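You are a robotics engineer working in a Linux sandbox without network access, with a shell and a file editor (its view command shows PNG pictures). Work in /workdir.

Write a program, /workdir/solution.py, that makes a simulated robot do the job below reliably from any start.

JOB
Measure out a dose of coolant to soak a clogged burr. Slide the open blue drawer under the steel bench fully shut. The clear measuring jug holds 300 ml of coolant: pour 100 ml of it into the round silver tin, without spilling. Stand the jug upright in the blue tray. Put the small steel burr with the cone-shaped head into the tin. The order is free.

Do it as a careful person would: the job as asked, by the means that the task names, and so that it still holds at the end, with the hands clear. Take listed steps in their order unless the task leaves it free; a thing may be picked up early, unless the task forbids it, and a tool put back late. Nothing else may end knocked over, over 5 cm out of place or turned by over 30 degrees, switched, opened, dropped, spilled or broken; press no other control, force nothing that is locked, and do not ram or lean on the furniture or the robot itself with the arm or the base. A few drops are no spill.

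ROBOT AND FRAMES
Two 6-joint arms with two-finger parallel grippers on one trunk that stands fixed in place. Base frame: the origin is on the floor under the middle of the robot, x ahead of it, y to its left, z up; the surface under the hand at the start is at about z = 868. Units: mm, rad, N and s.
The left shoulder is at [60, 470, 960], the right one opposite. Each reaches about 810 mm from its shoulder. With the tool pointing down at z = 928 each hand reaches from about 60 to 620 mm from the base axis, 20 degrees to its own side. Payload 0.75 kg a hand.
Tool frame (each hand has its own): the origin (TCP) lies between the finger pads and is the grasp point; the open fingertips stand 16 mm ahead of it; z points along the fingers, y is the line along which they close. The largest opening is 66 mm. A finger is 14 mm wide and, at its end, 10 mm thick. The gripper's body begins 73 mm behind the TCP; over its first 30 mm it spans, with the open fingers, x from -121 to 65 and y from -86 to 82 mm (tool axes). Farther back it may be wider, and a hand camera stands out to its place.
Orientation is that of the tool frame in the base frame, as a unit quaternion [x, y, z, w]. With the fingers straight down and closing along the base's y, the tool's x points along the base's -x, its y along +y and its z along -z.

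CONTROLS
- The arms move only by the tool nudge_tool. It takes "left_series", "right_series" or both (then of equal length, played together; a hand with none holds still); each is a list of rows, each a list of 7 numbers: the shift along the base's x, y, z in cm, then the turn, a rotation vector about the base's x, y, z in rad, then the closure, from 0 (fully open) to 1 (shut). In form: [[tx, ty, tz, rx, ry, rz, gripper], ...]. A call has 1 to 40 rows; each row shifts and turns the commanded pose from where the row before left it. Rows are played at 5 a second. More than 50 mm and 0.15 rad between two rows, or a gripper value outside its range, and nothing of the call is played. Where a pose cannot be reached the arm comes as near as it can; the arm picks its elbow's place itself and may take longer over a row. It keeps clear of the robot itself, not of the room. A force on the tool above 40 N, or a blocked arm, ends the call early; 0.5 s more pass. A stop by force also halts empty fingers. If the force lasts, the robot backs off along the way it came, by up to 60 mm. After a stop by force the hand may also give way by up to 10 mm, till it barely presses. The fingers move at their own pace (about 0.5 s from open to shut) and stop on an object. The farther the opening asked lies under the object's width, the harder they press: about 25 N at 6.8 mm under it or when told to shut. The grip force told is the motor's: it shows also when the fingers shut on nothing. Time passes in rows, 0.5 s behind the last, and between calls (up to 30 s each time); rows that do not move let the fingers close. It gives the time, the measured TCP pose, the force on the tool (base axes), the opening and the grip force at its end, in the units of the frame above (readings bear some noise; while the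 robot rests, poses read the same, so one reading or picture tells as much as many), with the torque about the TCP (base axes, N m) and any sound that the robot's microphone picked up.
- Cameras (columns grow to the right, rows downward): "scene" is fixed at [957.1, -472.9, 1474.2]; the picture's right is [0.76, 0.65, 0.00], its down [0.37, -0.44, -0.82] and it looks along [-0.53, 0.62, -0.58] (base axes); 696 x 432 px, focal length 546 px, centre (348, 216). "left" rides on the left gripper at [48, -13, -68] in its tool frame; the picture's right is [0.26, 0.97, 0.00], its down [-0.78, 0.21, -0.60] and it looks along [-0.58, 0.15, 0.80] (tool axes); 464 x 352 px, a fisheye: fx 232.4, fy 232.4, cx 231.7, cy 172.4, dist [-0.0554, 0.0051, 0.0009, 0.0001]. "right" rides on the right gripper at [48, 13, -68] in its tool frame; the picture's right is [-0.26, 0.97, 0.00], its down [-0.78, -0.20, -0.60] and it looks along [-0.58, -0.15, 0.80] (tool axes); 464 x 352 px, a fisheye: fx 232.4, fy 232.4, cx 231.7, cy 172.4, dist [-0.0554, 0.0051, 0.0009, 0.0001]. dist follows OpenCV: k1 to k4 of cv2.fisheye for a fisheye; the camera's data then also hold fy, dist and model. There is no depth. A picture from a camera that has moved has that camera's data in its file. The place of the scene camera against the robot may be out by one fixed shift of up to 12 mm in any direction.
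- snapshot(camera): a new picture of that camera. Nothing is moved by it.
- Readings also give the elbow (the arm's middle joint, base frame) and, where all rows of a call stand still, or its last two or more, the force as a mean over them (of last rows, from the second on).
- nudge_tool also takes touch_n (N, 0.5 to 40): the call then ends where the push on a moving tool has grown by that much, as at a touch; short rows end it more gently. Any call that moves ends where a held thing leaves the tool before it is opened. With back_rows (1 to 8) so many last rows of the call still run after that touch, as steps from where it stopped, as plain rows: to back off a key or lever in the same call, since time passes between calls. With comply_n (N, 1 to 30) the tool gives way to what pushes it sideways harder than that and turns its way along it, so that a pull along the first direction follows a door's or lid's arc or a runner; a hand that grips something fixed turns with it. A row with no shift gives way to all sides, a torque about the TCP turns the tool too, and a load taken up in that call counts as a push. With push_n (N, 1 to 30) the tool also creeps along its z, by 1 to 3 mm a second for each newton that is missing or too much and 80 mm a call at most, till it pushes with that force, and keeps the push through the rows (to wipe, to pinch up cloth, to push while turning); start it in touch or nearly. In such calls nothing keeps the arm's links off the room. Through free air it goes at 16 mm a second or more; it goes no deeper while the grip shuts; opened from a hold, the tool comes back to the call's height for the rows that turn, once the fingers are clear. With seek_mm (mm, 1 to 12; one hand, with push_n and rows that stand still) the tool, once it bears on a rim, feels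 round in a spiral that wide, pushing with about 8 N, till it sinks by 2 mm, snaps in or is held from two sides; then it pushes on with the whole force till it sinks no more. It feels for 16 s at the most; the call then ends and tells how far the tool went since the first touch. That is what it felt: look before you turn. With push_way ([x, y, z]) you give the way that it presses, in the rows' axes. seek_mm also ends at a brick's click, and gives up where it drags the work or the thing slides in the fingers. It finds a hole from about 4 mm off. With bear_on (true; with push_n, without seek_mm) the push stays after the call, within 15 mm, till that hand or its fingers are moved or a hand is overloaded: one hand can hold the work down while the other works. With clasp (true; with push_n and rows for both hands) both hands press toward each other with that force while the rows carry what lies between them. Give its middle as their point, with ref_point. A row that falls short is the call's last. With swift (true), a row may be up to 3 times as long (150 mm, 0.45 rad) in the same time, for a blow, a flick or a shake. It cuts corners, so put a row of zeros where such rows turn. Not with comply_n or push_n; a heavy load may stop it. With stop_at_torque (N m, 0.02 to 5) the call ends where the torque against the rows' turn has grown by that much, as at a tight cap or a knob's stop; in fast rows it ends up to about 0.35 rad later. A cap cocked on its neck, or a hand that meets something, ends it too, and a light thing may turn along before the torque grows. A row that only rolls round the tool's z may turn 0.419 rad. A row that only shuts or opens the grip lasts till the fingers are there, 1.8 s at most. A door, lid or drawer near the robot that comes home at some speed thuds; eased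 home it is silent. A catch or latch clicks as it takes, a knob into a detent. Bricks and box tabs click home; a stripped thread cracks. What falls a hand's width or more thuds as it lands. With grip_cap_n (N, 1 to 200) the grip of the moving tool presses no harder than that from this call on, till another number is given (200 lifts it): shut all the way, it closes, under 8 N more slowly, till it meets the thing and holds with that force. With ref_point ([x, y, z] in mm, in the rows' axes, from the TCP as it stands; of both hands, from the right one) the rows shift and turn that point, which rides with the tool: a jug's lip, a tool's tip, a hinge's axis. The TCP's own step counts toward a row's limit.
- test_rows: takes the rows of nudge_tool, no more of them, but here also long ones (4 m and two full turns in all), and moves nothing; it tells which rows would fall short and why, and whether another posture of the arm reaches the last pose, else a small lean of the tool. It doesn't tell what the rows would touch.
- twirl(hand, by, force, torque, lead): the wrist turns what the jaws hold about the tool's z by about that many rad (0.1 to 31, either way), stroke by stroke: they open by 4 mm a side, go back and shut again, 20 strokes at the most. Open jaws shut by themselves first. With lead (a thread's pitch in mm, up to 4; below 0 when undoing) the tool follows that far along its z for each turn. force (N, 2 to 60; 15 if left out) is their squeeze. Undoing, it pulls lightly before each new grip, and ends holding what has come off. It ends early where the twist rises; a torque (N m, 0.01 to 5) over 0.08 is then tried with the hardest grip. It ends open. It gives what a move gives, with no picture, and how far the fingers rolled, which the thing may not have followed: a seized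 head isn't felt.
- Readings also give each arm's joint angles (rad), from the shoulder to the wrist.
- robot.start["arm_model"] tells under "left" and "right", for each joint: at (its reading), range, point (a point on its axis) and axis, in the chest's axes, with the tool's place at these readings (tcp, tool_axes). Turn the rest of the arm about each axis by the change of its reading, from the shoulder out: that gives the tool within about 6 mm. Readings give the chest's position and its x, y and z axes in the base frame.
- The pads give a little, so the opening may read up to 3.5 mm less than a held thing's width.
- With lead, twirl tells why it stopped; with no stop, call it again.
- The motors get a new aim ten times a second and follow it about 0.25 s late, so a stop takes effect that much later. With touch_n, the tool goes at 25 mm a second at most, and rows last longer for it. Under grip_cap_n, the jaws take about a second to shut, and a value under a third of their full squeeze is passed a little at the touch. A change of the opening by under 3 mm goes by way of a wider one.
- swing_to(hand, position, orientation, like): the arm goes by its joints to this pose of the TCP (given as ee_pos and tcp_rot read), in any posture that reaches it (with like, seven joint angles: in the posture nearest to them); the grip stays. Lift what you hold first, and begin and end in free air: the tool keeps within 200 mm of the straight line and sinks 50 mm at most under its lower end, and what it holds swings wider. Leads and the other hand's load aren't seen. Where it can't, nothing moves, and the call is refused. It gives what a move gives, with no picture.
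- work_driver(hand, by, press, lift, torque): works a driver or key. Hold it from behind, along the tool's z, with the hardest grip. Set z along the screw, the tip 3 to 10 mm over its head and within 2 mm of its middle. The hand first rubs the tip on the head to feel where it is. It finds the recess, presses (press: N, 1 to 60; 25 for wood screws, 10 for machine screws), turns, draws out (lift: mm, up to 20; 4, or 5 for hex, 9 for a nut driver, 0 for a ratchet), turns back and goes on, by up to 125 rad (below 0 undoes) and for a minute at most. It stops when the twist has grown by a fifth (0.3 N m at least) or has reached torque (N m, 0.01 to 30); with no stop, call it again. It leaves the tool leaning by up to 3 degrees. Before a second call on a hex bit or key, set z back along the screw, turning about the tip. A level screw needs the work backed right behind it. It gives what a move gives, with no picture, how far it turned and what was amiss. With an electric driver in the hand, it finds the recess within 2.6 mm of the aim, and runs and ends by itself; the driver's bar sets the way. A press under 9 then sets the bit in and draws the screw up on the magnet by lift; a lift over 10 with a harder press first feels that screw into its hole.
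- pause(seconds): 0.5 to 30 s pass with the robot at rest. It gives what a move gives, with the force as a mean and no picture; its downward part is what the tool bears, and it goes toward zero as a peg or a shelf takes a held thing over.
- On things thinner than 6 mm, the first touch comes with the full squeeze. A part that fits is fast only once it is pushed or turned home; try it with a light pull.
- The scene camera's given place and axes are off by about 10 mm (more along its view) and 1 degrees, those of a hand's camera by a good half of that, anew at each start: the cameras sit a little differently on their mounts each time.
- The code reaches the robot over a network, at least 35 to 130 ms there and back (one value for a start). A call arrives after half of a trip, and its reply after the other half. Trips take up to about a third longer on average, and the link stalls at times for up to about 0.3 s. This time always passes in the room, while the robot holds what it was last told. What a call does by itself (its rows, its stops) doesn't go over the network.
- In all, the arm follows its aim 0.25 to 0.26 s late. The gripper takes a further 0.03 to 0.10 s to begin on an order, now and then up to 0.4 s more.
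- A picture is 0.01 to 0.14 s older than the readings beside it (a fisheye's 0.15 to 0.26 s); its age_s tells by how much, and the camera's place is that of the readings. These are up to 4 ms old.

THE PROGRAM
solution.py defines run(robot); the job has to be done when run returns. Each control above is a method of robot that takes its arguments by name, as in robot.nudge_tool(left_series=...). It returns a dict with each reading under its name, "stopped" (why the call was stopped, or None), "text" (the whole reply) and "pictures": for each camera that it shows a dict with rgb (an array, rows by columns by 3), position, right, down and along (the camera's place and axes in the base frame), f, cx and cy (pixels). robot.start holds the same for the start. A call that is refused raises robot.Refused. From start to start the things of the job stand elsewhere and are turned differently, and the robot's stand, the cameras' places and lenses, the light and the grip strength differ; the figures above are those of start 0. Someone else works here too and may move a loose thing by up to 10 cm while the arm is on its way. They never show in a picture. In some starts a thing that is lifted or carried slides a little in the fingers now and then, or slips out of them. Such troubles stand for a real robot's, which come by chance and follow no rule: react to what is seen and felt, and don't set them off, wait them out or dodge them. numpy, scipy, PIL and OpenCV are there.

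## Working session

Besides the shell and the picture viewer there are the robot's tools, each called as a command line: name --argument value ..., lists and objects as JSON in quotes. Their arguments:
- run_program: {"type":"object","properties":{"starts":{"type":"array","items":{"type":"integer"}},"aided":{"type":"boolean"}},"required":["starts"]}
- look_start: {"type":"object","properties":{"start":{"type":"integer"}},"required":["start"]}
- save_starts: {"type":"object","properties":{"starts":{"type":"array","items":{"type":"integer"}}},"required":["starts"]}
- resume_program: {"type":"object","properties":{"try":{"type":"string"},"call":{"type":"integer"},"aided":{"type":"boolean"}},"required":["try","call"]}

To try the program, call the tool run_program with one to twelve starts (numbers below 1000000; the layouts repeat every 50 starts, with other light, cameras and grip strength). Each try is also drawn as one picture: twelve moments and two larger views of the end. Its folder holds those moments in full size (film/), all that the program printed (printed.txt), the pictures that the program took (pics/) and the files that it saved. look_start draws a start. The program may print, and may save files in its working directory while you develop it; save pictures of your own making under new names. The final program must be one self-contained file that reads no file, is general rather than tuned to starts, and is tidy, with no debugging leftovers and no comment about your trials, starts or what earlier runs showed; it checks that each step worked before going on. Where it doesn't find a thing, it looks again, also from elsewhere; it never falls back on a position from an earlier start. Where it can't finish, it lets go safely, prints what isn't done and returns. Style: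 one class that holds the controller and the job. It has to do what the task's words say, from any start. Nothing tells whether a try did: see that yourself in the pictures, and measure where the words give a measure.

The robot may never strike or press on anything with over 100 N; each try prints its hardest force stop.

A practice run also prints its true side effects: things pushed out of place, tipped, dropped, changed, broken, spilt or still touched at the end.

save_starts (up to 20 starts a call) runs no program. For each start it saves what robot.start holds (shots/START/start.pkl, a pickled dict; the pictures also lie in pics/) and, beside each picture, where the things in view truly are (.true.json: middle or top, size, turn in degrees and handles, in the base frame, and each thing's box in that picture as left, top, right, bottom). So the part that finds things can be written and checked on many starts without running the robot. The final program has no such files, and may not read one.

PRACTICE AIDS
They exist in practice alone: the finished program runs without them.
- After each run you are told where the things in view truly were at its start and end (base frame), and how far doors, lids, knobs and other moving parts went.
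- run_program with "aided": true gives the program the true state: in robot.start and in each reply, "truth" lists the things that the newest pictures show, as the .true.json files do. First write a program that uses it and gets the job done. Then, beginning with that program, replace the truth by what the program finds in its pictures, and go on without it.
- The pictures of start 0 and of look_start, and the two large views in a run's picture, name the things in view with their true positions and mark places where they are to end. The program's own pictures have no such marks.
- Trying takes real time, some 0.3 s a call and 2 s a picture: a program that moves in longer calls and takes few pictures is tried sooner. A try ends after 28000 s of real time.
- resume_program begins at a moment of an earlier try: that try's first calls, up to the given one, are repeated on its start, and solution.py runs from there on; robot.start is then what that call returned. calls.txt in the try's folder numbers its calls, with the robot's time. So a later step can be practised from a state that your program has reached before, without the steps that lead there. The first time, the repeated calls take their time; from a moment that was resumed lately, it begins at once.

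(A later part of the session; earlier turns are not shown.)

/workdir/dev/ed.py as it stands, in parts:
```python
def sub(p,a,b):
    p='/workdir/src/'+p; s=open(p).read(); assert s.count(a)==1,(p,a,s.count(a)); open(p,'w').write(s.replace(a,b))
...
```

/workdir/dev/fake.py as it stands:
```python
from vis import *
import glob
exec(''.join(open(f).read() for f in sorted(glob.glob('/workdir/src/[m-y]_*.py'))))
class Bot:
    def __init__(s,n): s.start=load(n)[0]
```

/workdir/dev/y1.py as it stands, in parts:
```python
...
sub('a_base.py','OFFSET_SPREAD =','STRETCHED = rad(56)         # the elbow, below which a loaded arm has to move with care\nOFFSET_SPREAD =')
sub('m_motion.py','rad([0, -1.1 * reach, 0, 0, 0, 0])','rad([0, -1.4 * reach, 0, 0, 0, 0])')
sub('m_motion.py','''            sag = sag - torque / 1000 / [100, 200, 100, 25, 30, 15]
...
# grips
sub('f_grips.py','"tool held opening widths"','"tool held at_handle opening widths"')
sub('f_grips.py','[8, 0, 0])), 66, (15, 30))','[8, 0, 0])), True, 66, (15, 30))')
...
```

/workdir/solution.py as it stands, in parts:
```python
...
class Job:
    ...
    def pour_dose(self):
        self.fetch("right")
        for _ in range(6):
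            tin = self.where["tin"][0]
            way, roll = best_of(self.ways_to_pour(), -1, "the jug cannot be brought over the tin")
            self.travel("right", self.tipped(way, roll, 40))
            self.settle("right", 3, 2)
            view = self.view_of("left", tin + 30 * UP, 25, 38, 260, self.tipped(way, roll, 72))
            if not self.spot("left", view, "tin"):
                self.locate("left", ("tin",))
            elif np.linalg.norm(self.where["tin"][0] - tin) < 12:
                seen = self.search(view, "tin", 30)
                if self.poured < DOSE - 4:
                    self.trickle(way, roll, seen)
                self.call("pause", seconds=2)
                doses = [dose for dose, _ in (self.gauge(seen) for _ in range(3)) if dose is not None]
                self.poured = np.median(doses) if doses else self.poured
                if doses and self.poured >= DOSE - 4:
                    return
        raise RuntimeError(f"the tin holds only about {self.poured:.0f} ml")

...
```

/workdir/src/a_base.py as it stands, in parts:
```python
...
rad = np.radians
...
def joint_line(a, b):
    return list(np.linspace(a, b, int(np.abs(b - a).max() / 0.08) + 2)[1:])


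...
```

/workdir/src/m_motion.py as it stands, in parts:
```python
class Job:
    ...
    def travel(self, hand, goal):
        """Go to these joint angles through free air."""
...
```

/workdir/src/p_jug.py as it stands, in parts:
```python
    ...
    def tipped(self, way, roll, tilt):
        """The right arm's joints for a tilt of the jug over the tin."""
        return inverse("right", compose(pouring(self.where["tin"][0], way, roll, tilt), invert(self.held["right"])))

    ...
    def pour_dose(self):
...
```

```bash
cd /workdir; cat src/p_jug.py src/r_job.py src/z_run.py; cat dev/dbg.py dev/p5.py dev/ed.py
```

```text
    # ------------------------------------------------------------ handling the jug

    def holder(self):
        return next((hand for hand in HANDS if self.held[hand] is not None), None)

    def check_hold(self, hand):
        """Raise if the fingers have lost the jug."""
        if self.held[hand] is not None and self.width(hand) < self.grasp[hand].widths[0]:
            position, axes = compose(self.pose(hand), self.held[hand])
            self.release(hand, (np.array([*position[:2], BENCH]), about_z(bearing(axes[:, 0]))))
            raise RuntimeError("the jug has slipped out of the fingers")

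    def ease(self, hand, tool, opening, ignore=()):
        """How easily a hand gets to this pose at the standing jug and lifts it; not above zero if it cannot."""
        path = [inverse(hand, pose) for pose in (before(tool), tool)]
        least = min(*map(leeway, path), 0.3)
        least = min(least, leeway(hoisted(hand, path[1], CARRY))) if least > 0 else least
        if least <= 0:
            return least
        return min(least, *(self.room(arm_balls(hand, q, opening), ("jug", *ignore)) / 80 for q in path))

    def bench_places(self, taker):
        """Free places near the bench's edge, the best first for this hand to take the jug by its handle there."""
        places = []
        for x, y in product(self.where["bench"][0][0] + np.arange(80, 231, 30), range(-260, 221, 30)):
            spot = np.array([x, y, BENCH])
            toward = SHOULDER[taker] - spot
            for yaw in TURNS[::6] if np.linalg.norm(toward) < 700 else ():
                place = spot, about_z(yaw)
                room = self.room(placed(JUG_BALLS, shifted(place, 30 * UP)) + [0, 0, -30, 0], ("jug", "bench"))
                if room > 25:
                    ease = self.ease(taker, compose(place, HANDLE.tool), 66)
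                    merit = ease if ease > 0.08 else -0.3
                    places.append((merit + min(room, 70) / 250 - abs(wrap(yaw - bearing(toward))) / 10, place))
        return sorted(places, key=lambda pair: -pair[0])

    def places_for(self, giver, held, places, count):
        """The first so many of these places at which a hand can stand the jug, held so, with their merits."""
        eases = ((merit, self.ease(giver, compose(place, invert(held)), 66), place) for merit, place in places)
        return islice(((merit + ease, place) for merit, ease, place in eases if ease > 0.08), count)

    def best_grip(self, taker):
        """The hand and the grip to take the jug with: the taker's at the handle, or one that brings it there."""
        def ease(hand, grip):
            return self.ease(hand, compose(self.where["jug"], grip.tool), grip.opening)

        if ease(taker, HANDLE) > 0.06:
            return taker, HANDLE
        places = self.bench_places(taker)
        return best_of(((4 * min(ease(hand, grip), 0.07) + ease(hand, grip) + merit / 2 - 0.15 * rank, (hand, grip))
                        for rank, grips in enumerate(GRIPS) for hand, grip in product(HANDS, grips) if ease(hand, grip) > 0.01
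                        for merit, _ in self.places_for(hand, grip.held, places, 1)), -9, "the jug is out of reach")

    def see_hold(self, hand):
        """Learn from the hand's camera how the jug now hangs by its handle; tell whether it has slid."""
        self.check_hold(hand)
        if not self.grasp[hand].at_handle:
            return False
        view, (position, axes), last = self.look(hand), self.pose(hand), self.held[hand]
        view.update(eye=(view["eye"] - position) @ axes, axes=view["axes"] @ axes)
        seen, score = find_held(view, self.grasp[hand].held, last)
        feet = project(view, np.array([pose[0] + 49 * pose[1][:, 0] for pose in (seen, last)]))
        slid = score > 0.35 and np.linalg.norm(feet[0] - feet[1]) > 1.5
        if slid:
            self.held[hand] = seen
        return slid

    def take_jug(self, hand, grip):
        """Take the jug and lift it, unless a last look shows that it is not where it was."""
        jug, level = self.where["jug"], level_of(FULL - self.poured)
        self.travel(hand, inverse(hand, before(compose(jug, grip.tool))))
        self.settle(hand)
        seen, score = fit(self.look(hand), lambda eye: jug_outline(eye, level), jug,
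                          np.array([10, 10, 4, 0.03, 0.03, 0.08]), (10, 6, 4, 3, 2, 1.5))
        path = way_in(hand, grip, (compose(seen, grip.tool)[0], jug[1] @ grip.tool[1]))
        if score < 0.3 or np.linalg.norm(seen[0] - jug[0]) > 20 or min(map(leeway, path)) < 0:
            self.forget("jug")
            return
        self.set_grip(hand, grip.opening)
        for q in path[1:]:
            self.reach(hand, q, 30 if q is path[-1] else 60)
            self.settle(hand, 2.5, 2)
        self.set_grip(hand, 0)
        self.held[hand], self.grasp[hand] = grip.held, grip
        lifted = hoisted(hand, self.aim[hand], CARRY)
        if lifted is None or not grip.widths[0] < self.width(hand) < grip.widths[1]:
            self.release(hand, jug)
            return
        self.weight[hand] = JUG_WEIGHT - self.poured / 100
        self.reach(hand, lifted, 40)
        self.see_hold(hand)

    def release(self, hand, place):
        """Open the fingers and draw them back from the jug, which stands about at this place."""
        self.held[hand], self.weight[hand], self.where["jug"] = None, 0.0, place
        self.forget("jug")
        self.set_grip(hand, self.grasp[hand].opening)
        self.move(hand, before(forward(hand, self.aim[hand])), 50)
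        self.set_grip(hand, 66)

    def hover(self, hand, place, height):
        """Carry the jug to hang upright so high over a place."""
        self.travel(hand, inverse(hand, compose(shifted(place, height * UP), invert(self.held[hand]))))
        self.see_hold(hand)

    def put_jug(self, hand, place):
        """Lower the jug onto the place under it, and let go once that bears it."""
        tool = compose(place, invert(self.held[hand]))
        self.move(hand, shifted(tool, 30 * UP), 40)
        self.check_hold(hand)
        self.feel(hand, -UP, 64, 6, 20)
        self.weight[hand] = 0.0
        self.ease_off(hand)
        self.release(hand, place)

    def stand_for(self, taker):
        """Stand the jug on the bench where this hand can take it by the handle, or nearer to that."""
        giver = self.holder()
        self.park(OTHER[giver])
        now = compose(self.pose(giver), self.held[giver])[0]
        places = self.places_for(giver, self.held[giver], self.bench_places(taker), 150)
        place = best_of(((merit - np.linalg.norm(place[0] - now) / 4000, place) for merit, place in places), -9,
                        "there is no free place for the jug")
        self.hover(giver, place, CARRY)
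        self.put_jug(giver, place)

    def fetch(self, taker):
        """Get the jug into this hand, by its handle, standing it down on the way as often as that takes."""
        for _ in range(8):
            if self.holder() == taker and self.grasp[taker] is HANDLE:
                return
            if self.holder():
                self.stand_for(taker)
            self.park(OTHER[taker])
            self.locate(taker, ("jug", "tin"))
            hand, grip = self.best_grip(taker)
            self.park(OTHER[hand])
            self.take_jug(hand, grip)
        raise RuntimeError("could not get hold of the jug")

    # ------------------------------------------------------------ pouring

    def tipped(self, way, roll, tilt):
        """The right arm's joints for a tilt of the jug over the tin."""
        return inverse("right", compose(pouring(self.where["tin"][0], way, roll, tilt), invert(self.held["right"])))

    def ways_to_pour(self):
        azimuth = bearing(self.where["tin"][0] - SHOULDER["right"])
        for aside, roll in product(rad(np.arange(40, 111, 5)), rad(np.arange(0, 25, 4))):
            path = [self.tipped(azimuth + aside, roll, tilt) for tilt in (40, 50, 60, 68, 76)]
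            least = min(map(leeway, path))
            if least > 0.03:
                room = min(self.room(self.balls("right", q), ("jug",)) for q in path)
                if room > 8:
                    yield 2 * min(least, 0.2) + min(room, 25) / 100 - 1.2 * roll ** 2 - abs(aside - rad(75)) / 5, (azimuth + aside, roll)

    def gauge(self, tin):
        """The coolant in the tin in ml, as the left hand's camera sees it; None if the tin has left this pose."""
        doses = []
        while not doses or (len(doses) < 3 and doses[0] > 0.8 * DOSE):
            view = self.look("left")
            seen, score = fit(view, tin_outline, tin, np.array([3, 3, 3, 0.01, 0.01, 1e-3]), (3, 2, 1.5, 1.2))
            if score < 0.4:
                return None
            doses.append(dose_in(view, seen))
        return np.median(doses)

    def instalments(self, way, roll, tin):
        """Tilt a little farther each time, reading the tin in between, when the jug is tilted back and the coolant at rest."""
        def tip(*tilts, speed):
            if self.follow("right", [self.tipped(way, roll, t) for t in np.linspace(*tilts, 5)[1:]], speed, learn=False):
                raise RuntimeError("the arm was stopped in pouring")

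        rest, peak = 40, self.peak + 4 * roll
        while self.poured < DOSE - 3.5 and peak < 72:
            tip(rest, peak - 4, speed=40)
            tip(peak - 4, peak, speed=20)
            self.call("pause", seconds=2.5)
            rest, self.peak = peak - 6, max(self.peak, peak - 4 * roll - 3.5)
            tip(peak, rest, speed=30)
            self.call("pause", seconds=1.5)
            dose = self.gauge(tin)
            if dose is None:
                break
            flowing, self.poured = dose > self.poured + 3, dose
            if self.see_hold("right"):
                break
            peak += np.clip((DOSE - dose - 5 * flowing) / 27, 0 if flowing else 0.25, 2.2)
        self.follow("right", joint_line(self.aim["right"], self.ready), 50)

    def pour_dose(self):
        self.fetch("right")
        for _ in range(8):
            tin = self.where["tin"][0]
            way, roll = best_of(self.ways_to_pour(), -1, "the jug cannot be brought over the tin")
            self.ready = self.tipped(way, roll, 40)
            self.travel("right", self.ready)
            self.settle("right", 3, 2)
            view = self.view_of("left", tin + 60 * UP, 25, 38, 280, self.tipped(way, roll, 72))
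            if not self.spot("left", view, "tin"):
                self.locate("left", ("tin",))
                continue
            seen = self.search(view, "tin", 30)
            dose = None if seen is None else self.gauge(seen)
            if dose is None or self.see_hold("right") or np.linalg.norm(self.where["tin"][0] - tin) > 12:
                continue
            self.poured = dose
            self.instalments(way, roll, seen)
            if self.poured >= DOSE - 3.5:
                return
        raise RuntimeError(f"the tin holds only about {self.poured:.0f} ml")

    # ------------------------------------------------------------ the tray

    def tray_places(self, hand):
        tray = self.where["tray"]
        for x, y, yaw in product(range(-110, 111, 22), range(-40, 41, 20), TURNS[::5]):
            place = compose(tray, (np.array([x, y, TRAY_FLOOR]), about_z(yaw)))
            margin = min(*([195, 120] - np.abs([x, y]) - 50), *([195, 120] - np.abs([x, y] + 92 * heading(yaw)[:2]) - 14))
            tool = compose(place, invert(self.held[hand]))
            ease = min(self.ease(hand, tool, 66, ["tray"]), leeway(inverse(hand, shifted(tool, 85 * UP))))
            if margin > 20 and ease > 0.08:
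                yield ease + min(margin, 60) / 150 - np.hypot(x, y) / 2000, place

    def jug_in_tray(self, hand):
        self.locate(hand, ("jug",))
        self.locate_tray()
        x, y, _ = compose(invert(self.where["tray"]), self.where["jug"])[0]
        return abs(x) < 155 and abs(y) < 80

    def stow_jug(self):
        for _ in range(3):
            if self.holder() is None or not any(self.tray_places(self.holder())):
                if self.holder():
                    self.stand_for("left")
                self.park("right")
                self.locate_tray()
                self.fetch("left")
            hand = self.holder()
            self.park(OTHER[hand])
            place = best_of(self.tray_places(hand), 0, "the tray is out of reach")
            self.hover(hand, place, 85)
            self.put_jug(hand, place)
            self.park("right")
            if self.jug_in_tray("left"):
                return
        raise RuntimeError("the jug does not stand in the tray")

    # ------------------------------------------------------------ the whole job

    def let_go(self):
        """Stand the jug down if it is held, open the fingers and take both hands out of the way."""
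        if self.holder():
            self.stand_for(self.holder())
        for hand in HANDS:
            if hand != "right" or not self.holds_burr():
                self.set_grip(hand, 66)
            self.park(hand)

    def attempt(self, task, step, times=3):
        """Try a step till it has worked; tell whether it has."""
        for _ in range(times):
            try:
                step()
                return True
            except (RuntimeError, self.robot.Refused) as trouble:
                print(f"Trouble in trying to {task}: {trouble}")
                for hand in HANDS:
                    self.resync(hand)
        return False

    def work(self):
        steps = {"find the things": self.survey, "shut the drawer": self.shut_drawer,
                 "put the burr into the tin": self.put_burr, "pour the dose": self.pour_dose,
                 "stand the jug in the tray": self.stow_jug, "clear the hands": self.let_go}
        undone = [task for task, step in steps.items() if not self.attempt(task, step)]
        print("Not done: " + "; ".join(undone) if undone else f"Done; the tin holds about {self.poured:.0f} ml.")


def run(robot):
    Job(robot).work()


# ======================= development only =======================
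import pickle, time, traceback
np.set_printoptions(precision=1,suppress=True,linewidth=200)
class Dbg(Job):
    def __init__(s,robot):
        s.log=[]; s.T={}; s.mlog=[]; s.tag=''
        for t in robot.start.get('truth') or []: s.T[t['name']]=t
        super().__init__(robot); s.ncall=0
    def call(s,control,**a):
        r=super().call(control,**a); s.ncall=getattr(s,'ncall',0)+1
        for t in r.get('truth') or []: s.T[t['name']]=t
        if r.get('stopped'): print('STOPPED',s.ncall,control,r['stopped'])
        snd=[l for l in r.get('text','').split('\n') if 'sound' in l or 'heard' in l or 'short' in l]
        if snd: print('TEXT',s.ncall,snd)
        if control=='snapshot':
            s.log.append(dict(pic=r['pictures'][a['camera']],cam=a['camera'],tag=s.tag,n=s.ncall,T=dict(s.T),mount=dict(s.mount),way={h:w.copy() for h,w in s.way.items()},held=dict(s.held),where=dict(s.where),read={k:v for k,v in s.state.items() if k.startswith(('left_','right_','time'))}))
        return r
    def follow(s,hand,path,*a,**k):
        b=s.bias[hand].copy(); q0=s.joints(hand); r=super().follow(hand,path,*a,**k)
        s.mlog.append(dict(hand=hand,aim=s.aim[hand].copy(),q0=q0,q=s.joints(hand),cmd=inverse(hand,s.sent[hand]),way=s.way[hand].copy(),load=(s.held[hand],s.weight[hand]),bias=b,tag=s.tag,n=s.ncall))
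        return r
    def dump(s):
        pickle.dump(s.log,open('log.pkl','wb')); pickle.dump(s.mlog,open('mlog.pkl','wb'))
    def snap(s,c): return s.call('snapshot',camera=c)['pictures'][c]
    def rep(s,h,tag=''):
        p,R=s.pose(h); pc,Rc=forward(h,s.aim[h])
        print(f"{tag:8s} n={s.ncall} p={p.round()} e={(p-pc).round()} r={np.degrees(turn_of(R@Rc.T))} w={s.width(h)} q={np.degrees(s.joints(h)).round(0)}")
    def true_jug(s,show=True):
        j=s.T['measuring jug']; y=rad(j['yaw']); c=np.array(j['centre'])-13*heading(y); c[2]=880
        if show: print('     JUG',j['centre'],'yaw',j['yaw'],'tilt',j['tilt'],j['foot_top_z'][0],j['handles'][0],{k:v for k,v in j.items() if k not in('name','centre','yaw','tilt','foot_top_z','handles','size','box')})
        return c,y
def run(robot):
    d=Dbg(robot)
    try: experiment(d)
    except Exception: traceback.print_exc(file=__import__('sys').stdout)
    d.dump()
def terr(d,tag):
    try:
        J,y=d.true_jug(False); N=np.array(d.T['offcut tin']['centre'])-25*UP; r=d.T['raw tray']; w=d.where
        d.say(tag,'jug',w['jug'][0]-J,'%.0f'%np.degrees(wrap(bearing(w['jug'][1][:,0])-y)),'tin',w['tin'][0]-N,'tray',(w['tray'][0]-r['top'])[:2],'%.0f'%np.degrees(wrap(2*bearing(w['tray'][1][:,0])-2*rad(r['yaw']))/2),'off',np.degrees(d.offset['left']),np.degrees(d.offset['right']))
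    except KeyError as e: d.say(tag,'off',np.degrees(d.offset['left']),np.degrees(d.offset['right']),{k:v[0].round() for k,v in d.where.items()})
def fmt(a):
    if isinstance(a,Grip): return 'grip%s'%[(i,k) for i,G in enumerate(GRIPS) for k,g in enumerate(G) if g is a]
    if isinstance(a,tuple) and len(a)==2 and isinstance(a[1],np.ndarray) and a[1].shape==(3,3): return '(%s yaw%.0f tilt%.1f)'%(a[0].round(),np.degrees(bearing(a[1][:,0])),np.degrees(np.arccos(np.clip(a[1][2,2],-1,1))))
    if isinstance(a,(tuple,list)): return '['+','.join(fmt(x) for x in a)+']'
    if isinstance(a,dict): return 'view'
    if isinstance(a,(float,np.floating)): return '%.2f'%a
    return str(a)
def experiment(d):
    out=open('trace.txt','w')
    def say(*a): print('%3d %5.1f'%(d.ncall,d.state['time']),*a,file=out,flush=True)
    d.say=say
    def tj():
        j=d.T.get('measuring jug'); return '' if not j else 'TRUE jug %s yaw %s tilt %s foot %s'%(j['centre'],j['yaw'],j['tilt'],j['foot_top_z'][0])
    def hook(name,after=None,pre=False):
        f=getattr(d,name)
        def g(*a,**k):
            if pre: say('>',name,fmt(a)); d.tag=name
            r=f(*a,**k); say('<',name,fmt(a) if not pre else '','->',fmt(r),after(*a) if after else ''); return r
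        setattr(d,name,g)
    def st(h,*a):
        p,R=d.pose(h); pc,Rc=forward(h,d.aim[h]); return f"p={p.round()} e={(p-pc).round()} r={np.degrees(turn_of(R@Rc.T))} w={d.width(h)} F={d.state[h+'_force']}"
    def hold(h,*a):
        if d.held[h] is None: return tj()
        rel=compose(d.held[h],d.grasp[h].tool); j=compose(d.pose(h),d.held[h])
        return f"tool-in-jug d={invert(d.held[h])[0]-invert(d.grasp[h].held)[0]} r={np.degrees(turn_of(d.held[h][1].T@d.grasp[h].held[1]))} est centre {compose(j,(np.array([13,0,72.5]),np.eye(3)))[0].round()} {fmt(j)} w={d.width(h)} "+tj()
    for n in ('shut_drawer','put_burr','pour_dose','stow_jug','let_go','take_burr','drop_burr','push_drawer','instalments','stand_for'): hook(n,pre=True)
    hook('survey',lambda:terr(d,'survey'),True); hook('locate',lambda *a:terr(d,'locate')); hook('locate_tray',lambda *a:terr(d,'tray'))
    hook('take_jug',hold,True); hook('put_jug',hold,True); hook('see_hold',hold); hook('release',st)
    hook('move',st); hook('reach',lambda h,*a:st(h)+' q3=%.0f'%np.degrees(d.aim[h][2])); hook('set_grip',st); hook('gauge',lambda *a:hold('right'))
    for n in ('see_drawer','burr_in','burr_lies_in_tin','best_grip','spot','jug_in_tray'): hook(n)
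    d.work()
    tr=open('trace.txt').read().split('\n'); print(len(tr),'trace lines; calls',d.ncall,'pics',len(d.log))
def sub(p,a,b):
    p='/workdir/src/'+p; s=open(p).read(); assert s.count(a)==1,(p,a,s.count(a)); open(p,'w').write(s.replace(a,b))
def redef(p,name,new,indent='    '):
    """replace the def `name` (up to next def / comment rule at the same indent) by new text"""
    import re
    p='/workdir/src/'+p; s=open(p).read()
    m=re.search(r'^%sdef %s\(.*?(?=^\n+%s(def |# ---|[A-Z])|\Z)'%(indent,name,indent),s,re.S|re.M); assert m,name
    open(p,'w').write(s[:m.start()]+new.lstrip('\n')+s[m.end():])
```

```bash
cd /workdir; cat src/c_vision.py src/d_outlines.py src/e_find.py; cat dev/g3.py
```

```text
# ---------------------------------------------------------------- pictures

def blur(image, sigma):
    return cv2.GaussianBlur(image, (0, 0), sigma)


def make_view(picture):
    """A picture with its camera, its colour channels and a field that tells how its edges run."""
    level = np.log(blur(picture["rgb"].astype(np.float32), 0.7) + 25)
    light = level.mean(axis=2)
    green = blur(level[..., 1] - (level[..., 0] + level[..., 2]) / 2, 0.8)
    slope = sum(cv2.Scharr(c, -1, 1, 0, scale=1 / 32) ** 2 - cv2.Scharr(c, -1, 0, 1, scale=1 / 32) ** 2
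                + 2j * cv2.Scharr(c, -1, 1, 0, scale=1 / 32) * cv2.Scharr(c, -1, 0, 1, scale=1 / 32)
                for c in (light, 2.5 * green))
    edges = np.dstack([slope.real, slope.imag]).astype(np.float32)
    edges /= (2 * blur(np.abs(slope).astype(np.float32), 2.0) + 0.006 ** 2)[..., None]
    free = np.ones(light.shape, np.float32)
    if picture.get("model") == "fisheye":
        row, column = np.indices(light.shape)
        free[np.hypot(column - picture["cx"], row - picture["cy"]) > 0.97 * picture["f"]] = 0
    axes = Rotation.from_matrix([picture["right"], picture["down"], picture["along"]]).as_matrix()
    return dict(picture, eye=np.array(picture["position"], float), axes=axes, light=light, green=green,
                edges=edges, free=free)


def project(view, points):
    x, y, z = np.moveaxis((points - view["eye"]) @ view["axes"].T, -1, 0)
    if view.get("model") == "fisheye":
        r = np.hypot(x, y) + 1e-9
        angle = np.arctan2(r, z)
        scale = angle * np.polyval([*view["dist"][::-1], 1], angle ** 2) / r
    else:
        scale = 1 / np.maximum(z, 1)
    return np.stack([view["f"] * scale * x + view["cx"], view.get("fy", view["f"]) * scale * y + view["cy"]], -1)


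def sample(image, pixels):
    """Values of an image at pixel positions; zero outside it."""
    row = np.clip(pixels, -99, 9999).astype(np.float32).reshape(1, -1, 2)
    parts = [cv2.remap(image, row[:, k:k + 30000], None, cv2.INTER_LINEAR) for k in range(0, row.shape[1], 30000)]
    return np.hstack(parts).reshape(pixels.shape[:-1] + image.shape[2:])


def across(view, points, tangents):
    """Pixels of an outline's points, and the directions across the outline there."""
    pixels = project(view, points)
    along = unit(project(view, points + tangents) - pixels)
    return pixels, along[..., ::-1] * [1, -1]


def agreement(edges, pixels, normals):
    """How well the picture's edges run along an outline: about 1 on an edge, 0 off it."""
    field, (x, y) = sample(edges, pixels), np.moveaxis(normals, -1, 0)
    return field[..., 0] * (x * x - y * y) + field[..., 1] * 2 * x * y


def fit(view, outline, pose, spread, reaches=(6, 4, 3, 2, 1.5, 1.2)):
    """Pull a thing's outline onto the picture's edges; give its pose and how well it lies on them.

    outline(eye) gives points and tangents in the thing's frame; spread tells how far the pose may be
    out along and about the base axes.
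    """
    position, axes = pose
    offsets = np.arange(-14, 14.1, 0.5)
    gone = np.zeros(6)
    for reach in reaches:
        arms, tangents = (part @ axes.T for part in outline((view["eye"] - position) @ axes))
        pixels, normals = across(view, position + arms, tangents)
        profile = agreement(view["edges"], pixels[:, None] + offsets[:, None] * normals[:, None], normals[:, None])
        before, here, after = profile[:, :-2], profile[:, 1:-1], profile[:, 2:]
        merit = np.where((here > before) & (here >= after), here, 0) * np.exp(-0.5 * (offsets[1:-1] / reach) ** 2)
        rows, best = np.arange(len(arms)), merit.argmax(axis=1)
        a, b, c = before[rows, best], here[rows, best], after[rows, best]
        miss = offsets[1 + best] + 0.25 * (a - c) / np.minimum(a - 2 * b + c, -1e-6)
        strength = np.clip(merit[rows, best], 0, 1)
        pull = np.stack([((project(view, position + arms + d) - pixels) * normals).sum(1) for d in np.eye(3)], 1)
        jacobian, step = np.hstack([pull, np.cross(arms, pull)]), np.zeros(6)
        for tolerance in (reach, reach / 2, reach / 3):
            weight = 0.3 * strength / (1 + ((miss - jacobian @ step) / tolerance) ** 2)
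            step = np.linalg.solve(jacobian.T * weight @ jacobian + np.diag(spread ** -2.0),
                                   jacobian.T @ (weight * miss) - gone / spread ** 2)
        position, axes, gone = position + step[:3], turn(step[3:]) @ axes, gone + step
    return (position, axes), match(view, outline, (position, axes))


def match(view, outline, pose):
    """Mean agreement over the part of an outline that is in view; little in view counts against it."""
    arms, tangents = (part @ pose[1].T for part in outline((view["eye"] - pose[0]) @ pose[1]))
    pixels, normals = across(view, pose[0] + arms, tangents)
    return agreement(view["edges"], pixels, normals).sum() / max(sample(view["free"], pixels).sum(), 0.7 * len(arms))


def arc(radius, z, start=0.0, end=2 * np.pi, count=48):
    a = start + (end - start) * (np.arange(count) + 0.5) / count
    return (np.stack([radius * np.cos(a), radius * np.sin(a), np.full(count, z)], 1),
            np.stack([-np.sin(a), np.cos(a), 0 * a], 1))


def line(a, b, count):
    a, b = np.array(a, float), np.array(b, float)
    return a + np.outer((np.arange(count) + 0.5) / count, b - a), np.tile(unit(b - a), (count, 1))


def joined(parts):
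    return np.vstack([p[0] for p in parts]), np.vstack([p[1] for p in parts])


# ---------------------------------------------------------------- outlines of the things

def finger_outline(eye=None):
    """Edges of the open fingers that the hand's camera sees, in the tool frame."""
    return joined([part for s in (1, -1) for part in (
        line([-1.2, 32.5 * s, 16], [-17.3, 36.8 * s, -29], 16), line([-1.2, 32.5 * s, 16], [8.4, 32.5 * s, 16], 6),
        line([8.4, 34.5 * s, 16], [14.6, 46.9 * s, -14], 16))])


def flanks(eye, foot, top, height, count):
    """The two sides and the near edge of the foot of a round vessel, where the eye sees them."""
    facing = bearing(eye)
    cosine = (foot + (top - foot) * eye[2] / height) / np.hypot(eye[0], eye[1])
    if cosine > 0.97:
        return []
    half = np.arccos(cosine)
    sides = [line(foot * heading(a), top * heading(a) + height * UP, count) for a in (facing - half, facing + half)]
    return sides + [arc(foot, 0, facing - half, facing + half, 14)]


def mount_error(view, tool):
    """How far a hand's camera sits from its given place, told by where it sees the open fingers."""
    points, tangents = (part @ tool[1].T for part in finger_outline())
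    shifts = np.mgrid[-16:17:2, -16:17:2, -33:34:3].reshape(3, -1).T @ view["axes"]
    score = agreement(blur(view["edges"], 2), *across(view, tool[0] + shifts[:, None] + points, tangents)).mean(1)
    seen, score = fit(view, finger_outline, (tool[0] + shifts[score.argmax()], tool[1]),
                      np.array([8, 8, 8, 0.01, 0.01, 0.01]), (4, 3, 2, 1.5, 1.2))
    return view["axes"] @ (tool[0] - seen[0]), score


def cover_fingers(view, tool, opening):
    """Leave the hand's own fingers out of its camera's view."""
    for s in (1, -1):
        corners = np.array([[-2.5, -1, 18], [10, -1, 18], [10, 4, 18], [17, 17, -14], [22, 42, -42], [8, 70, -66],
                            [-60, 40, -90], [-34, 6, -66]]) * [1, s, 1] + [0, s * opening / 2, 0]
        border = joined([line(a, b, 12) for a, b in zip(corners, np.roll(corners, -1, 0))])[0]
        cv2.fillPoly(view["free"], [project(view, tool[0] + border @ tool[1].T).round().astype(np.int32)], 0)
    view["edges"] *= view["free"][..., None]


def tin_outline(eye):
    return joined([arc(42, 49), *flanks(eye, 42.3, 42.3, 49, 8)])


def bore(level):
    return 46.8 + 0.089 * level


def level_of(volume):
    """How high so many ml stand in the upright jug."""
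    return (np.cbrt(bore(2.3) ** 3 + 3000 * 0.089 * volume / np.pi) - bore(0)) / 0.089


def jug_body(eye, level):
    """What shows of the jug however it is turned; level is the height of the coolant in it."""
    return joined([arc(bore(level), level), arc(59.1, 144, count=40), *flanks(eye, 47.2, 60.3, 144, 18)])


def handle_bar(eye):
    """The middle line of the handle, a bent bar of oval section at the jug's +x, its way, and its half width as seen."""
    knots = np.array([[68, 132], [80, 131.5], [90, 128], [95.8, 116], [95.6, 96], [94.7, 77], [94.2, 57], [93.2, 38]])
    r, z = (np.interp(np.arange(0, 7, 0.33), np.arange(8), column) for column in knots.T)
    middle = np.stack([r, 0 * r, z], 1)
    along = unit(np.gradient(middle, axis=0))
    side, face = unit(np.cross(along, eye - middle)), np.cross(along, [0, 1, 0])
    a, b = 5.6 * (side * face).sum(1), 11.5 * side[:, 1]
    return middle, along, (5.6 * a[:, None] * face + 11.5 * np.outer(b, [0, 1, 0])) / np.hypot(a, b)[:, None]


def jug_handle(eye):
    """The handle and the spout opposite."""
    middle, along, half = handle_bar(eye)
    angle = np.linspace(-0.5, 0.5, 14)
    radius = -59.1 - 10.3 * np.exp(-0.5 * (angle / 0.23) ** 2)
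    spout = np.stack([radius * np.cos(angle), radius * np.sin(angle), np.full(14, 144.5)], 1)
    return joined([(middle + half, along), (middle - half, along), (spout, unit(np.gradient(spout, axis=0)))])


def held_outline(eye):
    """What the camera of the hand that holds the handle sees of the jug: its foot, its floor and the handle's end."""
    facing, half = bearing(eye), np.arccos(49.2 / np.hypot(eye[0], eye[1]))
    middle, size = np.array([91.8, 0, 40.7]), np.array([5.4, 11.6, 12.7])
    sight = (eye - middle) / size
    side, angle = unit(np.cross(sight, UP)), np.linspace(0, np.pi, 30)[:, None]
    around = np.cos(angle) * side + np.sin(angle) * np.cross(unit(sight), side)
    end = middle + size * (sight / (sight @ sight) + np.sqrt(1 - 1 / (sight @ sight)) * around)
    return joined([*(arc(r, z, facing - half, facing + half, 30) for r, z in ((49.2, 0), (47.7, 3.6))),
                   *flanks(eye, 49.2, 53.9, 70, 12)[:2], (end, unit(np.gradient(end, axis=0))),
                   *(line(point, point + [1.9, 0, 26], 10) for point in end[[0, -1]])])


def jug_outline(eye, level):
    points, tangents = jug_body(eye, level)
    plain = (points[:, 2] < 110) | (points[:, 0] > -50)
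    return joined([(points[plain], tangents[plain]), jug_handle(eye)])


# ---------------------------------------------------------------- finding the things

def bench_grid(near, span, step):
    return np.mgrid[-span:span + 1:step, -span:span + 1:step, 0:1].reshape(3, -1).T + [near[0], near[1], BENCH]


def peaks(places, score, count, apart):
    """The best places that lie well apart."""
    found, score = [], score.copy()
    for _ in range(count):
        found.append(places[score.argmax()])
        score[np.linalg.norm(places - found[-1], axis=1) < apart] = -9
    return found


def ring_means(view, channel, places, radii, z):
    """Means of a channel on rings about each of many places."""
    means = []
    for radius in radii:
        pixels = project(view, places[:, None] + arc(radius, z, count=10)[0])
        free = sample(view["free"], pixels)
        means.append((sample(view[channel], pixels) * free).sum(1) / (free.sum(1) + 0.01))
    return means


def find_round(view, outline, radius, z, near, span, prior):
    """The best fit of a vessel that stands on the bench and shows a circle of this radius at this height."""
    places = bench_grid(near, span, 5)
    points, tangents = arc(radius, z, count=28)
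    score = agreement(blur(view["edges"], 1.5), *across(view, places[:, None] + points, tangents)).mean(1)
    starts = peaks(places, score + prior(places), 4, 25)

    def best_fit(poses):
        fits = [fit(view, outline, pose, STANDING) for pose in poses]
        return max(((pose, score + prior(pose[0][None])[0]) for pose, score in fits), key=lambda f: f[1])

    foot, axes = best_fit((place, np.eye(3)) for place in starts)[0]
    leans = [axes, np.eye(3), *(turn(0.06 * heading(a)) for a in np.arange(6) * np.pi / 3)]
    return best_fit((foot + z * (axes[:, 2] - lean[:, 2]), lean) for lean in leans)


STANDING = np.array([20, 20, 10, 0.05, 0.05, 1e-3])
TURNS = rad(np.arange(0, 360, 2))
GOOD_FIT = {"tin": 0.62, "jug": 0.5}
SIDES = [(0, 55), (-60, 48), (60, 48), (-25, 68), (30, 38)]     # sides and heights to look from, in degrees


def find_tin(view, near, span):
    def not_coolant(places):
        inner, outer = ring_means(view, "light", places, (30, 62), 50)
        return -np.clip(3 * (inner - outer), 0, 0.4)
    return find_round(view, tin_outline, 42, 49, near, span, not_coolant)


def find_jug(view, near, span, level):
    def greenish(places):
        inner, outer = ring_means(view, "green", places, (35, 85), level)
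        return np.clip(15 * (inner - outer) - 0.3, -0.4, 0)
    return find_round(view, lambda eye: jug_body(eye, level), bore(level), level, near, span, greenish)


def turn_scores(view, pose):
    """For each of the jug's TURNS, how well the picture shows the handle there, by its edges and its green tint."""
    edges, scores = blur(view["edges"], 0.6), []
    for axes in (pose[1] @ about_z(a) for a in TURNS):
        eye = (view["eye"] - pose[0]) @ axes
        (points, tangents), (middle, _, half) = ([part @ axes.T for part in shape(eye)] for shape in (jug_handle, handle_bar))
        centre = project(view, pose[0] + middle)
        side = np.array([[[1]], [[-1]]]) * (project(view, pose[0] + middle + half) - centre)
        inner, outer = centre + 0.6 * side, centre + side + 2 * unit(side)
        tint = (sample(view["green"], inner) - sample(view["green"], outer)) * (sample(view["free"], outer) > 0.9).all(0)
        band = (np.clip(tint / 0.008, -1, 1) * np.exp(-(tint / 0.06) ** 2)).min(axis=0)
        scores.append(agreement(edges, *across(view, pose[0] + points, tangents)).mean() + band.mean())
    return np.array(scores) - np.median(scores)


def find_held(view, taken, last):
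    """The pose of the jug that hangs by its handle, in a view in the tool frame: as last seen, or slid from as taken."""
    pivot, edges, guesses = np.array([56, 0, 55]), blur(view["edges"], 1.2), []
    shifts = np.mgrid[-8:9:2, -1.5:2:1.5, -18:8:1.5].reshape(3, -1).T @ taken[1].T
    for pitch in rad(np.arange(-4, 31, 2)):
        axes = taken[1] @ about_y(-pitch)
        foot = taken[0] + (taken[1] - axes) @ pivot
        points, tangents = (part @ axes.T for part in held_outline((view["eye"] - foot) @ axes))
        score = agreement(edges, *across(view, foot + shifts[:, None] + points, tangents)).mean(1)
        guesses.append((score.max(), (foot + shifts[score.argmax()], axes)))
    poses = [last] + [pose for _, pose in sorted(guesses, key=lambda pair: -pair[0])[:6]]
    fits = [fit(view, held_outline, pose, np.array([3, 1.5, 3, 0.015, 0.04, 0.015]), (3, 2, 1.5, 1.2)) for pose in poses]
    best = max(fits, key=lambda pair: pair[1])
    return fits[0] if fits[0][1] > best[1] - 0.04 else best


def find_burr(view, near, span, allowed):
    """The place on the bench that looks most like the burr's dark shape, and how much; its x points to the cone's tip."""
    places = bench_grid(near, span + 40, 2).reshape(span + 41, span + 41, 3)
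    pixels = project(view, places + 5 * UP)
    dark = np.minimum(cv2.morphologyEx(sample(view["light"], pixels), cv2.MORPH_BLACKHAT, np.ones((11, 11))), 0.5)
    usable = allowed(places) & (np.abs(places - near)[..., :2].max(axis=2) <= span)
    usable &= cv2.blur(sample(view["free"], pixels), (25, 25)) > 0.85
    usable &= blur(np.abs(sample(view["green"] - np.median(view["green"]), pixels)), 2) < 0.1
    offsets, ray = bench_grid([0, 0], 36, 2).reshape(37, 37, 3), unit(view["eye"] - near)
    best = (None, 0.0)
    for axes in (about_z(a) for a in rad(np.arange(0, 180, 7.5))):
        x, y = offsets @ axes[:, 0], np.abs(offsets @ axes[:, 1])
        radius = np.interp(x, [-27, -25, 6, 9, 25, 27], [-1, 3, 3, 5.5, 1, -1]) * np.hypot(1, ray @ axes[:, 1] / ray[2])
        shape = np.clip((radius - y) / 3 + 0.5, 0, 1) * (np.abs(x) < 27)
        window = (np.abs(x) < 35) * (y < 12) * np.where((np.abs(x) > 28) & (y < 5), 6.0, 1.0)
        window /= window.sum()
        shape -= (window * shape).sum()
        variance = np.maximum(cv2.filter2D(dark ** 2, -1, window) - cv2.filter2D(dark, -1, window) ** 2, 0)
        scale = usable / np.sqrt((window * shape ** 2).sum() * (variance + 0.03 ** 2))
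        for halves in (0, 1):
            score = cv2.filter2D(dark, -1, np.rot90(window * shape, 2 * halves).copy()) * scale
            if score.max() > best[1]:
                best = ((places.reshape(-1, 3)[score.argmax()], axes @ about_z(halves * np.pi)), score.max())
    return best


def paint(view):
    """Masks of the tray's sky blue, of the drawers' violet blue, and of what is plainly neither."""
    r, g, b = np.moveaxis(np.log(blur(view["rgb"].astype(np.float32), 1.0) + 10), -1, 0)
    cast = view["light"] > np.percentile(view["light"], 60)
    cast &= np.abs(b - r) < 0.25
    g, b = g - np.median((g - r)[cast]), b - np.median((b - r)[cast])
    blue, sky = b - r > 0.35, g - r > 0.25 * (b - r)
    plain = (b - r < 0.2) & (view["light"] > np.median(view["light"][cast]) - 0.45)
    return (view["free"] * mask for mask in (blue & sky, blue & ~sky, plain))


def find_tray(views):
    """Middle and turn of the rectangle that covers the most blue and the least bare bench."""
    places = bench_grid([600, 200], 600, 10).reshape(121, 121, 3)
    votes, seen = 0, 0
    for view in views:
        sky, _, plain = paint(view)
        pixels = project(view, places + 22 * UP)
        votes, seen = votes + sample(sky - plain, pixels), seen + sample(sky + plain, pixels)
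    votes, offsets = votes / np.maximum(seen, 1), bench_grid([0, 0], 250, 10).reshape(51, 51, 3)
    best = (None, 0.0)
    for axes in (about_z(a) for a in rad(np.arange(0, 180, 3))):
        inside = np.clip(([210, 135] - np.abs(offsets @ axes)[..., :2]) / 10, 0, 1).prod(axis=2)
        cover = cv2.filter2D(votes, -1, inside / inside.sum(), borderType=cv2.BORDER_CONSTANT)
        if cover.max() > best[1]:
            best = ((places.reshape(-1, 3)[cover.argmax()], axes), cover.max())
    return best


def find_edge(view, front):
    """The x at which the bright bench top begins, behind the front of the open drawer, and how plain the step is."""
    xs = front[0] + np.arange(0.0, 250)
    pixels = project(view, np.stack(np.broadcast_arrays(xs[:, None], front[1] + np.arange(-250, 251, 10), BENCH), -1))
    light, free = sample(view["light"], pixels), sample(view["free"], pixels) > 0.9
    step = np.clip(light[6:] - light[:-6], -0.5, 0.5) * free[6:] * free[:-6]
    grey = (np.abs(sample(view["green"] - np.median(view["green"]), pixels)) < 0.04) * free
    bright = cv2.blur(((light > np.percentile(view["light"], 90) - 0.35) * grey).astype(np.float32), (1, 41))
    score = (step[:-20] * bright[26:]).mean(axis=1)
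    return xs[3 + score.argmax()], score.max()


def find_drawer(view):
    """The middle of the upper front edge of a drawer that stands open, and the share of its top that shows blue."""
    places = np.mgrid[100:601:2, -900:701:10, DRAWER_TOP:DRAWER_TOP + 1].reshape(3, 251, 161).transpose(1, 2, 0)
    _, violet, _ = paint(view)
    top = cv2.blur(sample(violet, project(view, places)), (43, 7), borderType=cv2.BORDER_CONSTANT)
    score = top - np.roll(top, -9, axis=0)
    row = score.max(axis=1).argmax()
    return places[row, top[row] > 0.85 * top[row].max()].mean(axis=0) - [10, 0, 0], score.max()


def dose_in(view, tin):
    """The coolant in the tin in ml, from how far below the rim it meets the far wall."""
    z, angles = np.arange(-4, 58, 0.25), bearing(tin[0] - view["eye"]) + rad(np.arange(-40, 41, 2))
    wall = np.stack(np.broadcast_arrays(TIN_BORE * np.cos(angles), TIN_BORE * np.sin(angles), z[:, None]), -1)
    grey = sample(view["rgb"].astype(np.float32).mean(axis=2), project(view, tin[0] + wall @ tin[1].T))
    rise = np.gradient(blur(np.median(grey, axis=1)[:, None], 3)[:, 0], z) / np.median(grey[(z > 35) & (z < 45)])

    def middle(weight):
        weight = np.maximum(weight - weight.max() / 2, 0) * (np.abs(z - z[weight.argmax()]) < 4)
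        return z @ weight / weight.sum()

    fall = -rise * (z > 1) * (z < 45)
    if fall.max() < 0.035:
        return 0.0
    return max(0.0, TIN_DEPTH - middle(rise * (z > 45)) + middle(fall)) * np.pi * TIN_BORE ** 2 / 1000
from fake import *
import time
for n in (map(int,sys.argv[1:]) if sys.argv[1:] else range(40)):
    d,T=load(n); j=Job(Bot(n)); r=T['raw tray']
    j.where=dict(bench=(np.array([T['left bench drawer']['handles'][0][0]+95,0,880.]),np.eye(3)),tin=true_tin(T),jug=true_jug(T),tray=(np.array([*r['top'][:2],880.]),about_z(rad(r['yaw']))))
    out=[]; t0=time.time()
    def pk(h): j.aim[h]=inverse(h,(SHOULDER[h]+[250,SENSE[h]*20,170],tool_axes(0,rad(20))))
    j.pose=lambda h:forward(h,j.aim[h]); j.width=lambda h:20 if j.held[h] is not None else 66
    pk('left'); pk('right')
    def go(h,q):
        if q is None or j.route(h,q) is None:
            out.append('NOROUTE')
            if sys.argv[1:]:
                print(h,np.degrees(j.aim[h]),np.degrees(q),j.clearance(h,j.aim[h]),j.clearance(h,q))
                cl=j.clearance; log=[]
                def c2(hh,qq,*a,**k):
                    v=cl(hh,qq,*a,**k); b=j.balls(hh,qq); log.append((round(v),{k:round(gap_to(b,k,p)) for k,p in j.where.items() if k!='jug'},round(np.degrees(np.arccos(compose(forward(hh,qq),j.held[hh])[1][2,2]))) if j.held[hh] else 0)); return v
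                j.clearance=c2; j.route(h,q); j.clearance=cl
                room=min(30,log[0][0]-3,log[1][0]-3)
                for k,l in enumerate(log):
                    if l[0]<=room or l[2]>=50: print('   ',k,l)
        if q is not None: j.aim[h]=q
    def put(g,pl,ht):
        tool=compose(pl,invert(j.held[g])); go(g,inverse(g,shifted(tool,ht*UP))); j.held[g]=None; j.where['jug']=pl; pk(g)
    def fetch(t):
        for k in range(4):
            g=j.holder()
            if g==t and j.grasp[t] is HANDLE: return
            if g:
                now=compose(j.pose(g),j.held[g])[0]; c=[(m-np.linalg.norm(p[0]-now)/4000,p) for m,p in j.places_for(g,j.held[g],j.bench_places(t),150)]; m,pl=max(c,key=lambda p:p[0]); out.append('put(%d,%d) m%.2f n%d'%(pl[0][0]-j.where['bench'][0][0],pl[0][1],m,len(c))); put(g,pl,CARRY)
            h,gr=j.best_grip(t); tool=compose(j.where['jug'],gr.tool); rk=[i for i,G in enumerate(GRIPS) if any(x is gr for x in G)][0]
            out.append('%s%d%s e%.2f'%(h[0].upper(),rk,'h' if gr.opening==66 else 'r',j.ease(h,tool,gr.opening)))
            go(h,inverse(h,before(tool))); j.held[h],j.grasp[h]=gr.held,gr; j.aim[h]=hoisted(h,inverse(h,tool),CARRY); out.append('q3=%d'%np.degrees(inverse(h,tool)[2]))
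    try:
        fetch('right')
        m,(way,roll)=max(j.ways_to_pour(),key=lambda p:p[0]); out.append('POUR %d/%d m%.2f'%(np.degrees(way-bearing(j.where['tin'][0]-SHOULDER['right'])),round(np.degrees(roll)),m)+' q3=%d'%np.degrees(j.tipped(way,roll,66)[2])); go('right',j.tipped(way,roll,40))
        if not any(j.tray_places('right')): fetch('left')
        h=j.holder(); m,pl=max(j.tray_places(h),key=lambda p:p[0]); out.append('TRAY %s %s m%.2f'%(h[0],compose(invert(j.where['tray']),pl)[0][:2].round(),m)); put(h,pl,85)
    except Exception as e: out.append('EXC '+repr(e))
    print(n,' | '.join(out),'%.0fs'%(time.time()-t0),flush=True)
```

```bash
cd /workdir/dev && cat > /tmp/e1.py <<'EOF'
from ed import *
sub('p_jug.py',"yield 2 * min(least, 0.2) + min(room, 25) / 100 - 1.2 * roll ** 2 - abs(aside - rad(75)) / 5, (azimuth + aside, roll)",
 "yield 3 * min(least, 0.11) + min(room, 25) / 100 - 2 * roll ** 2 - abs(aside - rad(75)) / 5, (azimuth + aside, roll)")
sub('m_motion.py',"* 2)\n\n\n    # ---","* 2)\n\n    # ---")
sub('p_jug.py',"        rest, peak = 40, self.peak + 4 * roll\n","        ready, rest, peak = self.aim[\"right\"], 40, self.peak + 4 * roll\n")
sub('p_jug.py',"joint_line(self.aim[\"right\"], self.ready), 50)","joint_line(self.aim[\"right\"], ready), 50)")
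sub('p_jug.py',"            self.ready = self.tipped(way, roll, 40)\n            self.travel(\"right\", self.ready)\n","            self.travel(\"right\", self.tipped(way, roll, 40))\n")
sub('f_grips.py' if False else 'p_jug.py',"    def pour_dose(self):","    def pour_dose(self):")
EOF
cp /tmp/e1.py e1.py && python e1.py && rm e1.py; cd /workdir; dev/build.sh dev/dbg.py dev/p5.py; cd dev; (timeout 500 python g3.py 0 1 2 3 4 5 6 7 8 9 10 | cut -c1-220)
```

```text
1555 solution.py
0 L0h e0.15 | q3=65 | put(80,10) m0.65 n150 | R0h e0.22 | q3=73 | POUR 74/16 m0.23 q3=53 | put(80,10) m0.60 n150 | L0h e0.28 | q3=79 | TRAY l [0. 0.] m0.70 7s
1 R1r e0.05 | q3=45 | put(200,-260) m0.45 n150 | R0h e0.30 | q3=83 | POUR 75/0 m0.55 q3=82 | put(80,-50) m0.58 n67 | L0h e0.22 | q3=74 | TRAY l [0. 0.] m0.70 10s
2 R1r e0.25 | q3=76 | put(80,-80) m0.64 n150 | R0h e0.30 | q3=86 | POUR 75/12 m0.46 q3=64 | put(80,-50) m0.59 n150 | L0h e0.22 | q3=74 | TRAY l [0. 0.] m0.70 10s
3 R1r e0.05 | q3=45 | put(80,-140) m0.78 n150 | R0h e0.30 | q3=106 | POUR 75/12 m0.46 q3=69 | put(80,-50) m0.46 n112 | L0h e0.16 | q3=66 | TRAY l [0. 0.] m0.70 7s
4 R0h e0.05 | q3=44 | POUR 75/8 m0.51 q3=69 | put(80,-50) m0.57 n107 | L0h e0.22 | q3=74 | TRAY l [66.  0.] m0.65 5s
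5 R0h e0.30 | q3=91 | POUR 75/4 m0.54 q3=68 | put(80,-50) m0.46 n34 | L0h e0.16 | q3=66 | TRAY l [0. 0.] m0.70 3s
6 R2r e0.01 | q3=30 | put(80,-260) m0.59 n147 | R0h e0.30 | q3=91 | POUR 75/20 m0.29 q3=65 | put(80,70) m0.46 n63 | L0h e0.25 | q3=77 | TRAY l [0. 0.] m0.70 6s
7 R0h e0.25 | q3=76 | POUR 75/8 m0.51 q3=68 | put(80,-50) m0.59 n92 | L0h e0.22 | q3=74 | TRAY l [0. 0.] m0.70 3s
8 R2r e0.06 | q3=54 | put(80,-50) m0.63 n95 | R0h e0.30 | q3=99 | POUR 75/16 m0.39 q3=67 | put(80,-50) m0.49 n122 | L0h e0.16 | q3=66 | TRAY l [0. 0.] m0.70 8s
9 R2r e0.03 | q3=37 | put(80,-170) m0.26 n146 | R0h e0.13 | q3=74 | POUR 74/16 m0.19 q3=49 | put(80,-50) m0.48 n77 | L0h e0.16 | q3=66 | TRAY l [0. 0.] m0.70 7s
10 R2r e0.03 | q3=36 | put(80,-260) m0.64 n150 | R0h e0.30 | q3=93 | POUR 75/12 m0.46 q3=65 | put(80,70) m0.57 n93 | L0h e0.30 | q3=83 | TRAY l [0. 0.] m0.70 9s
```

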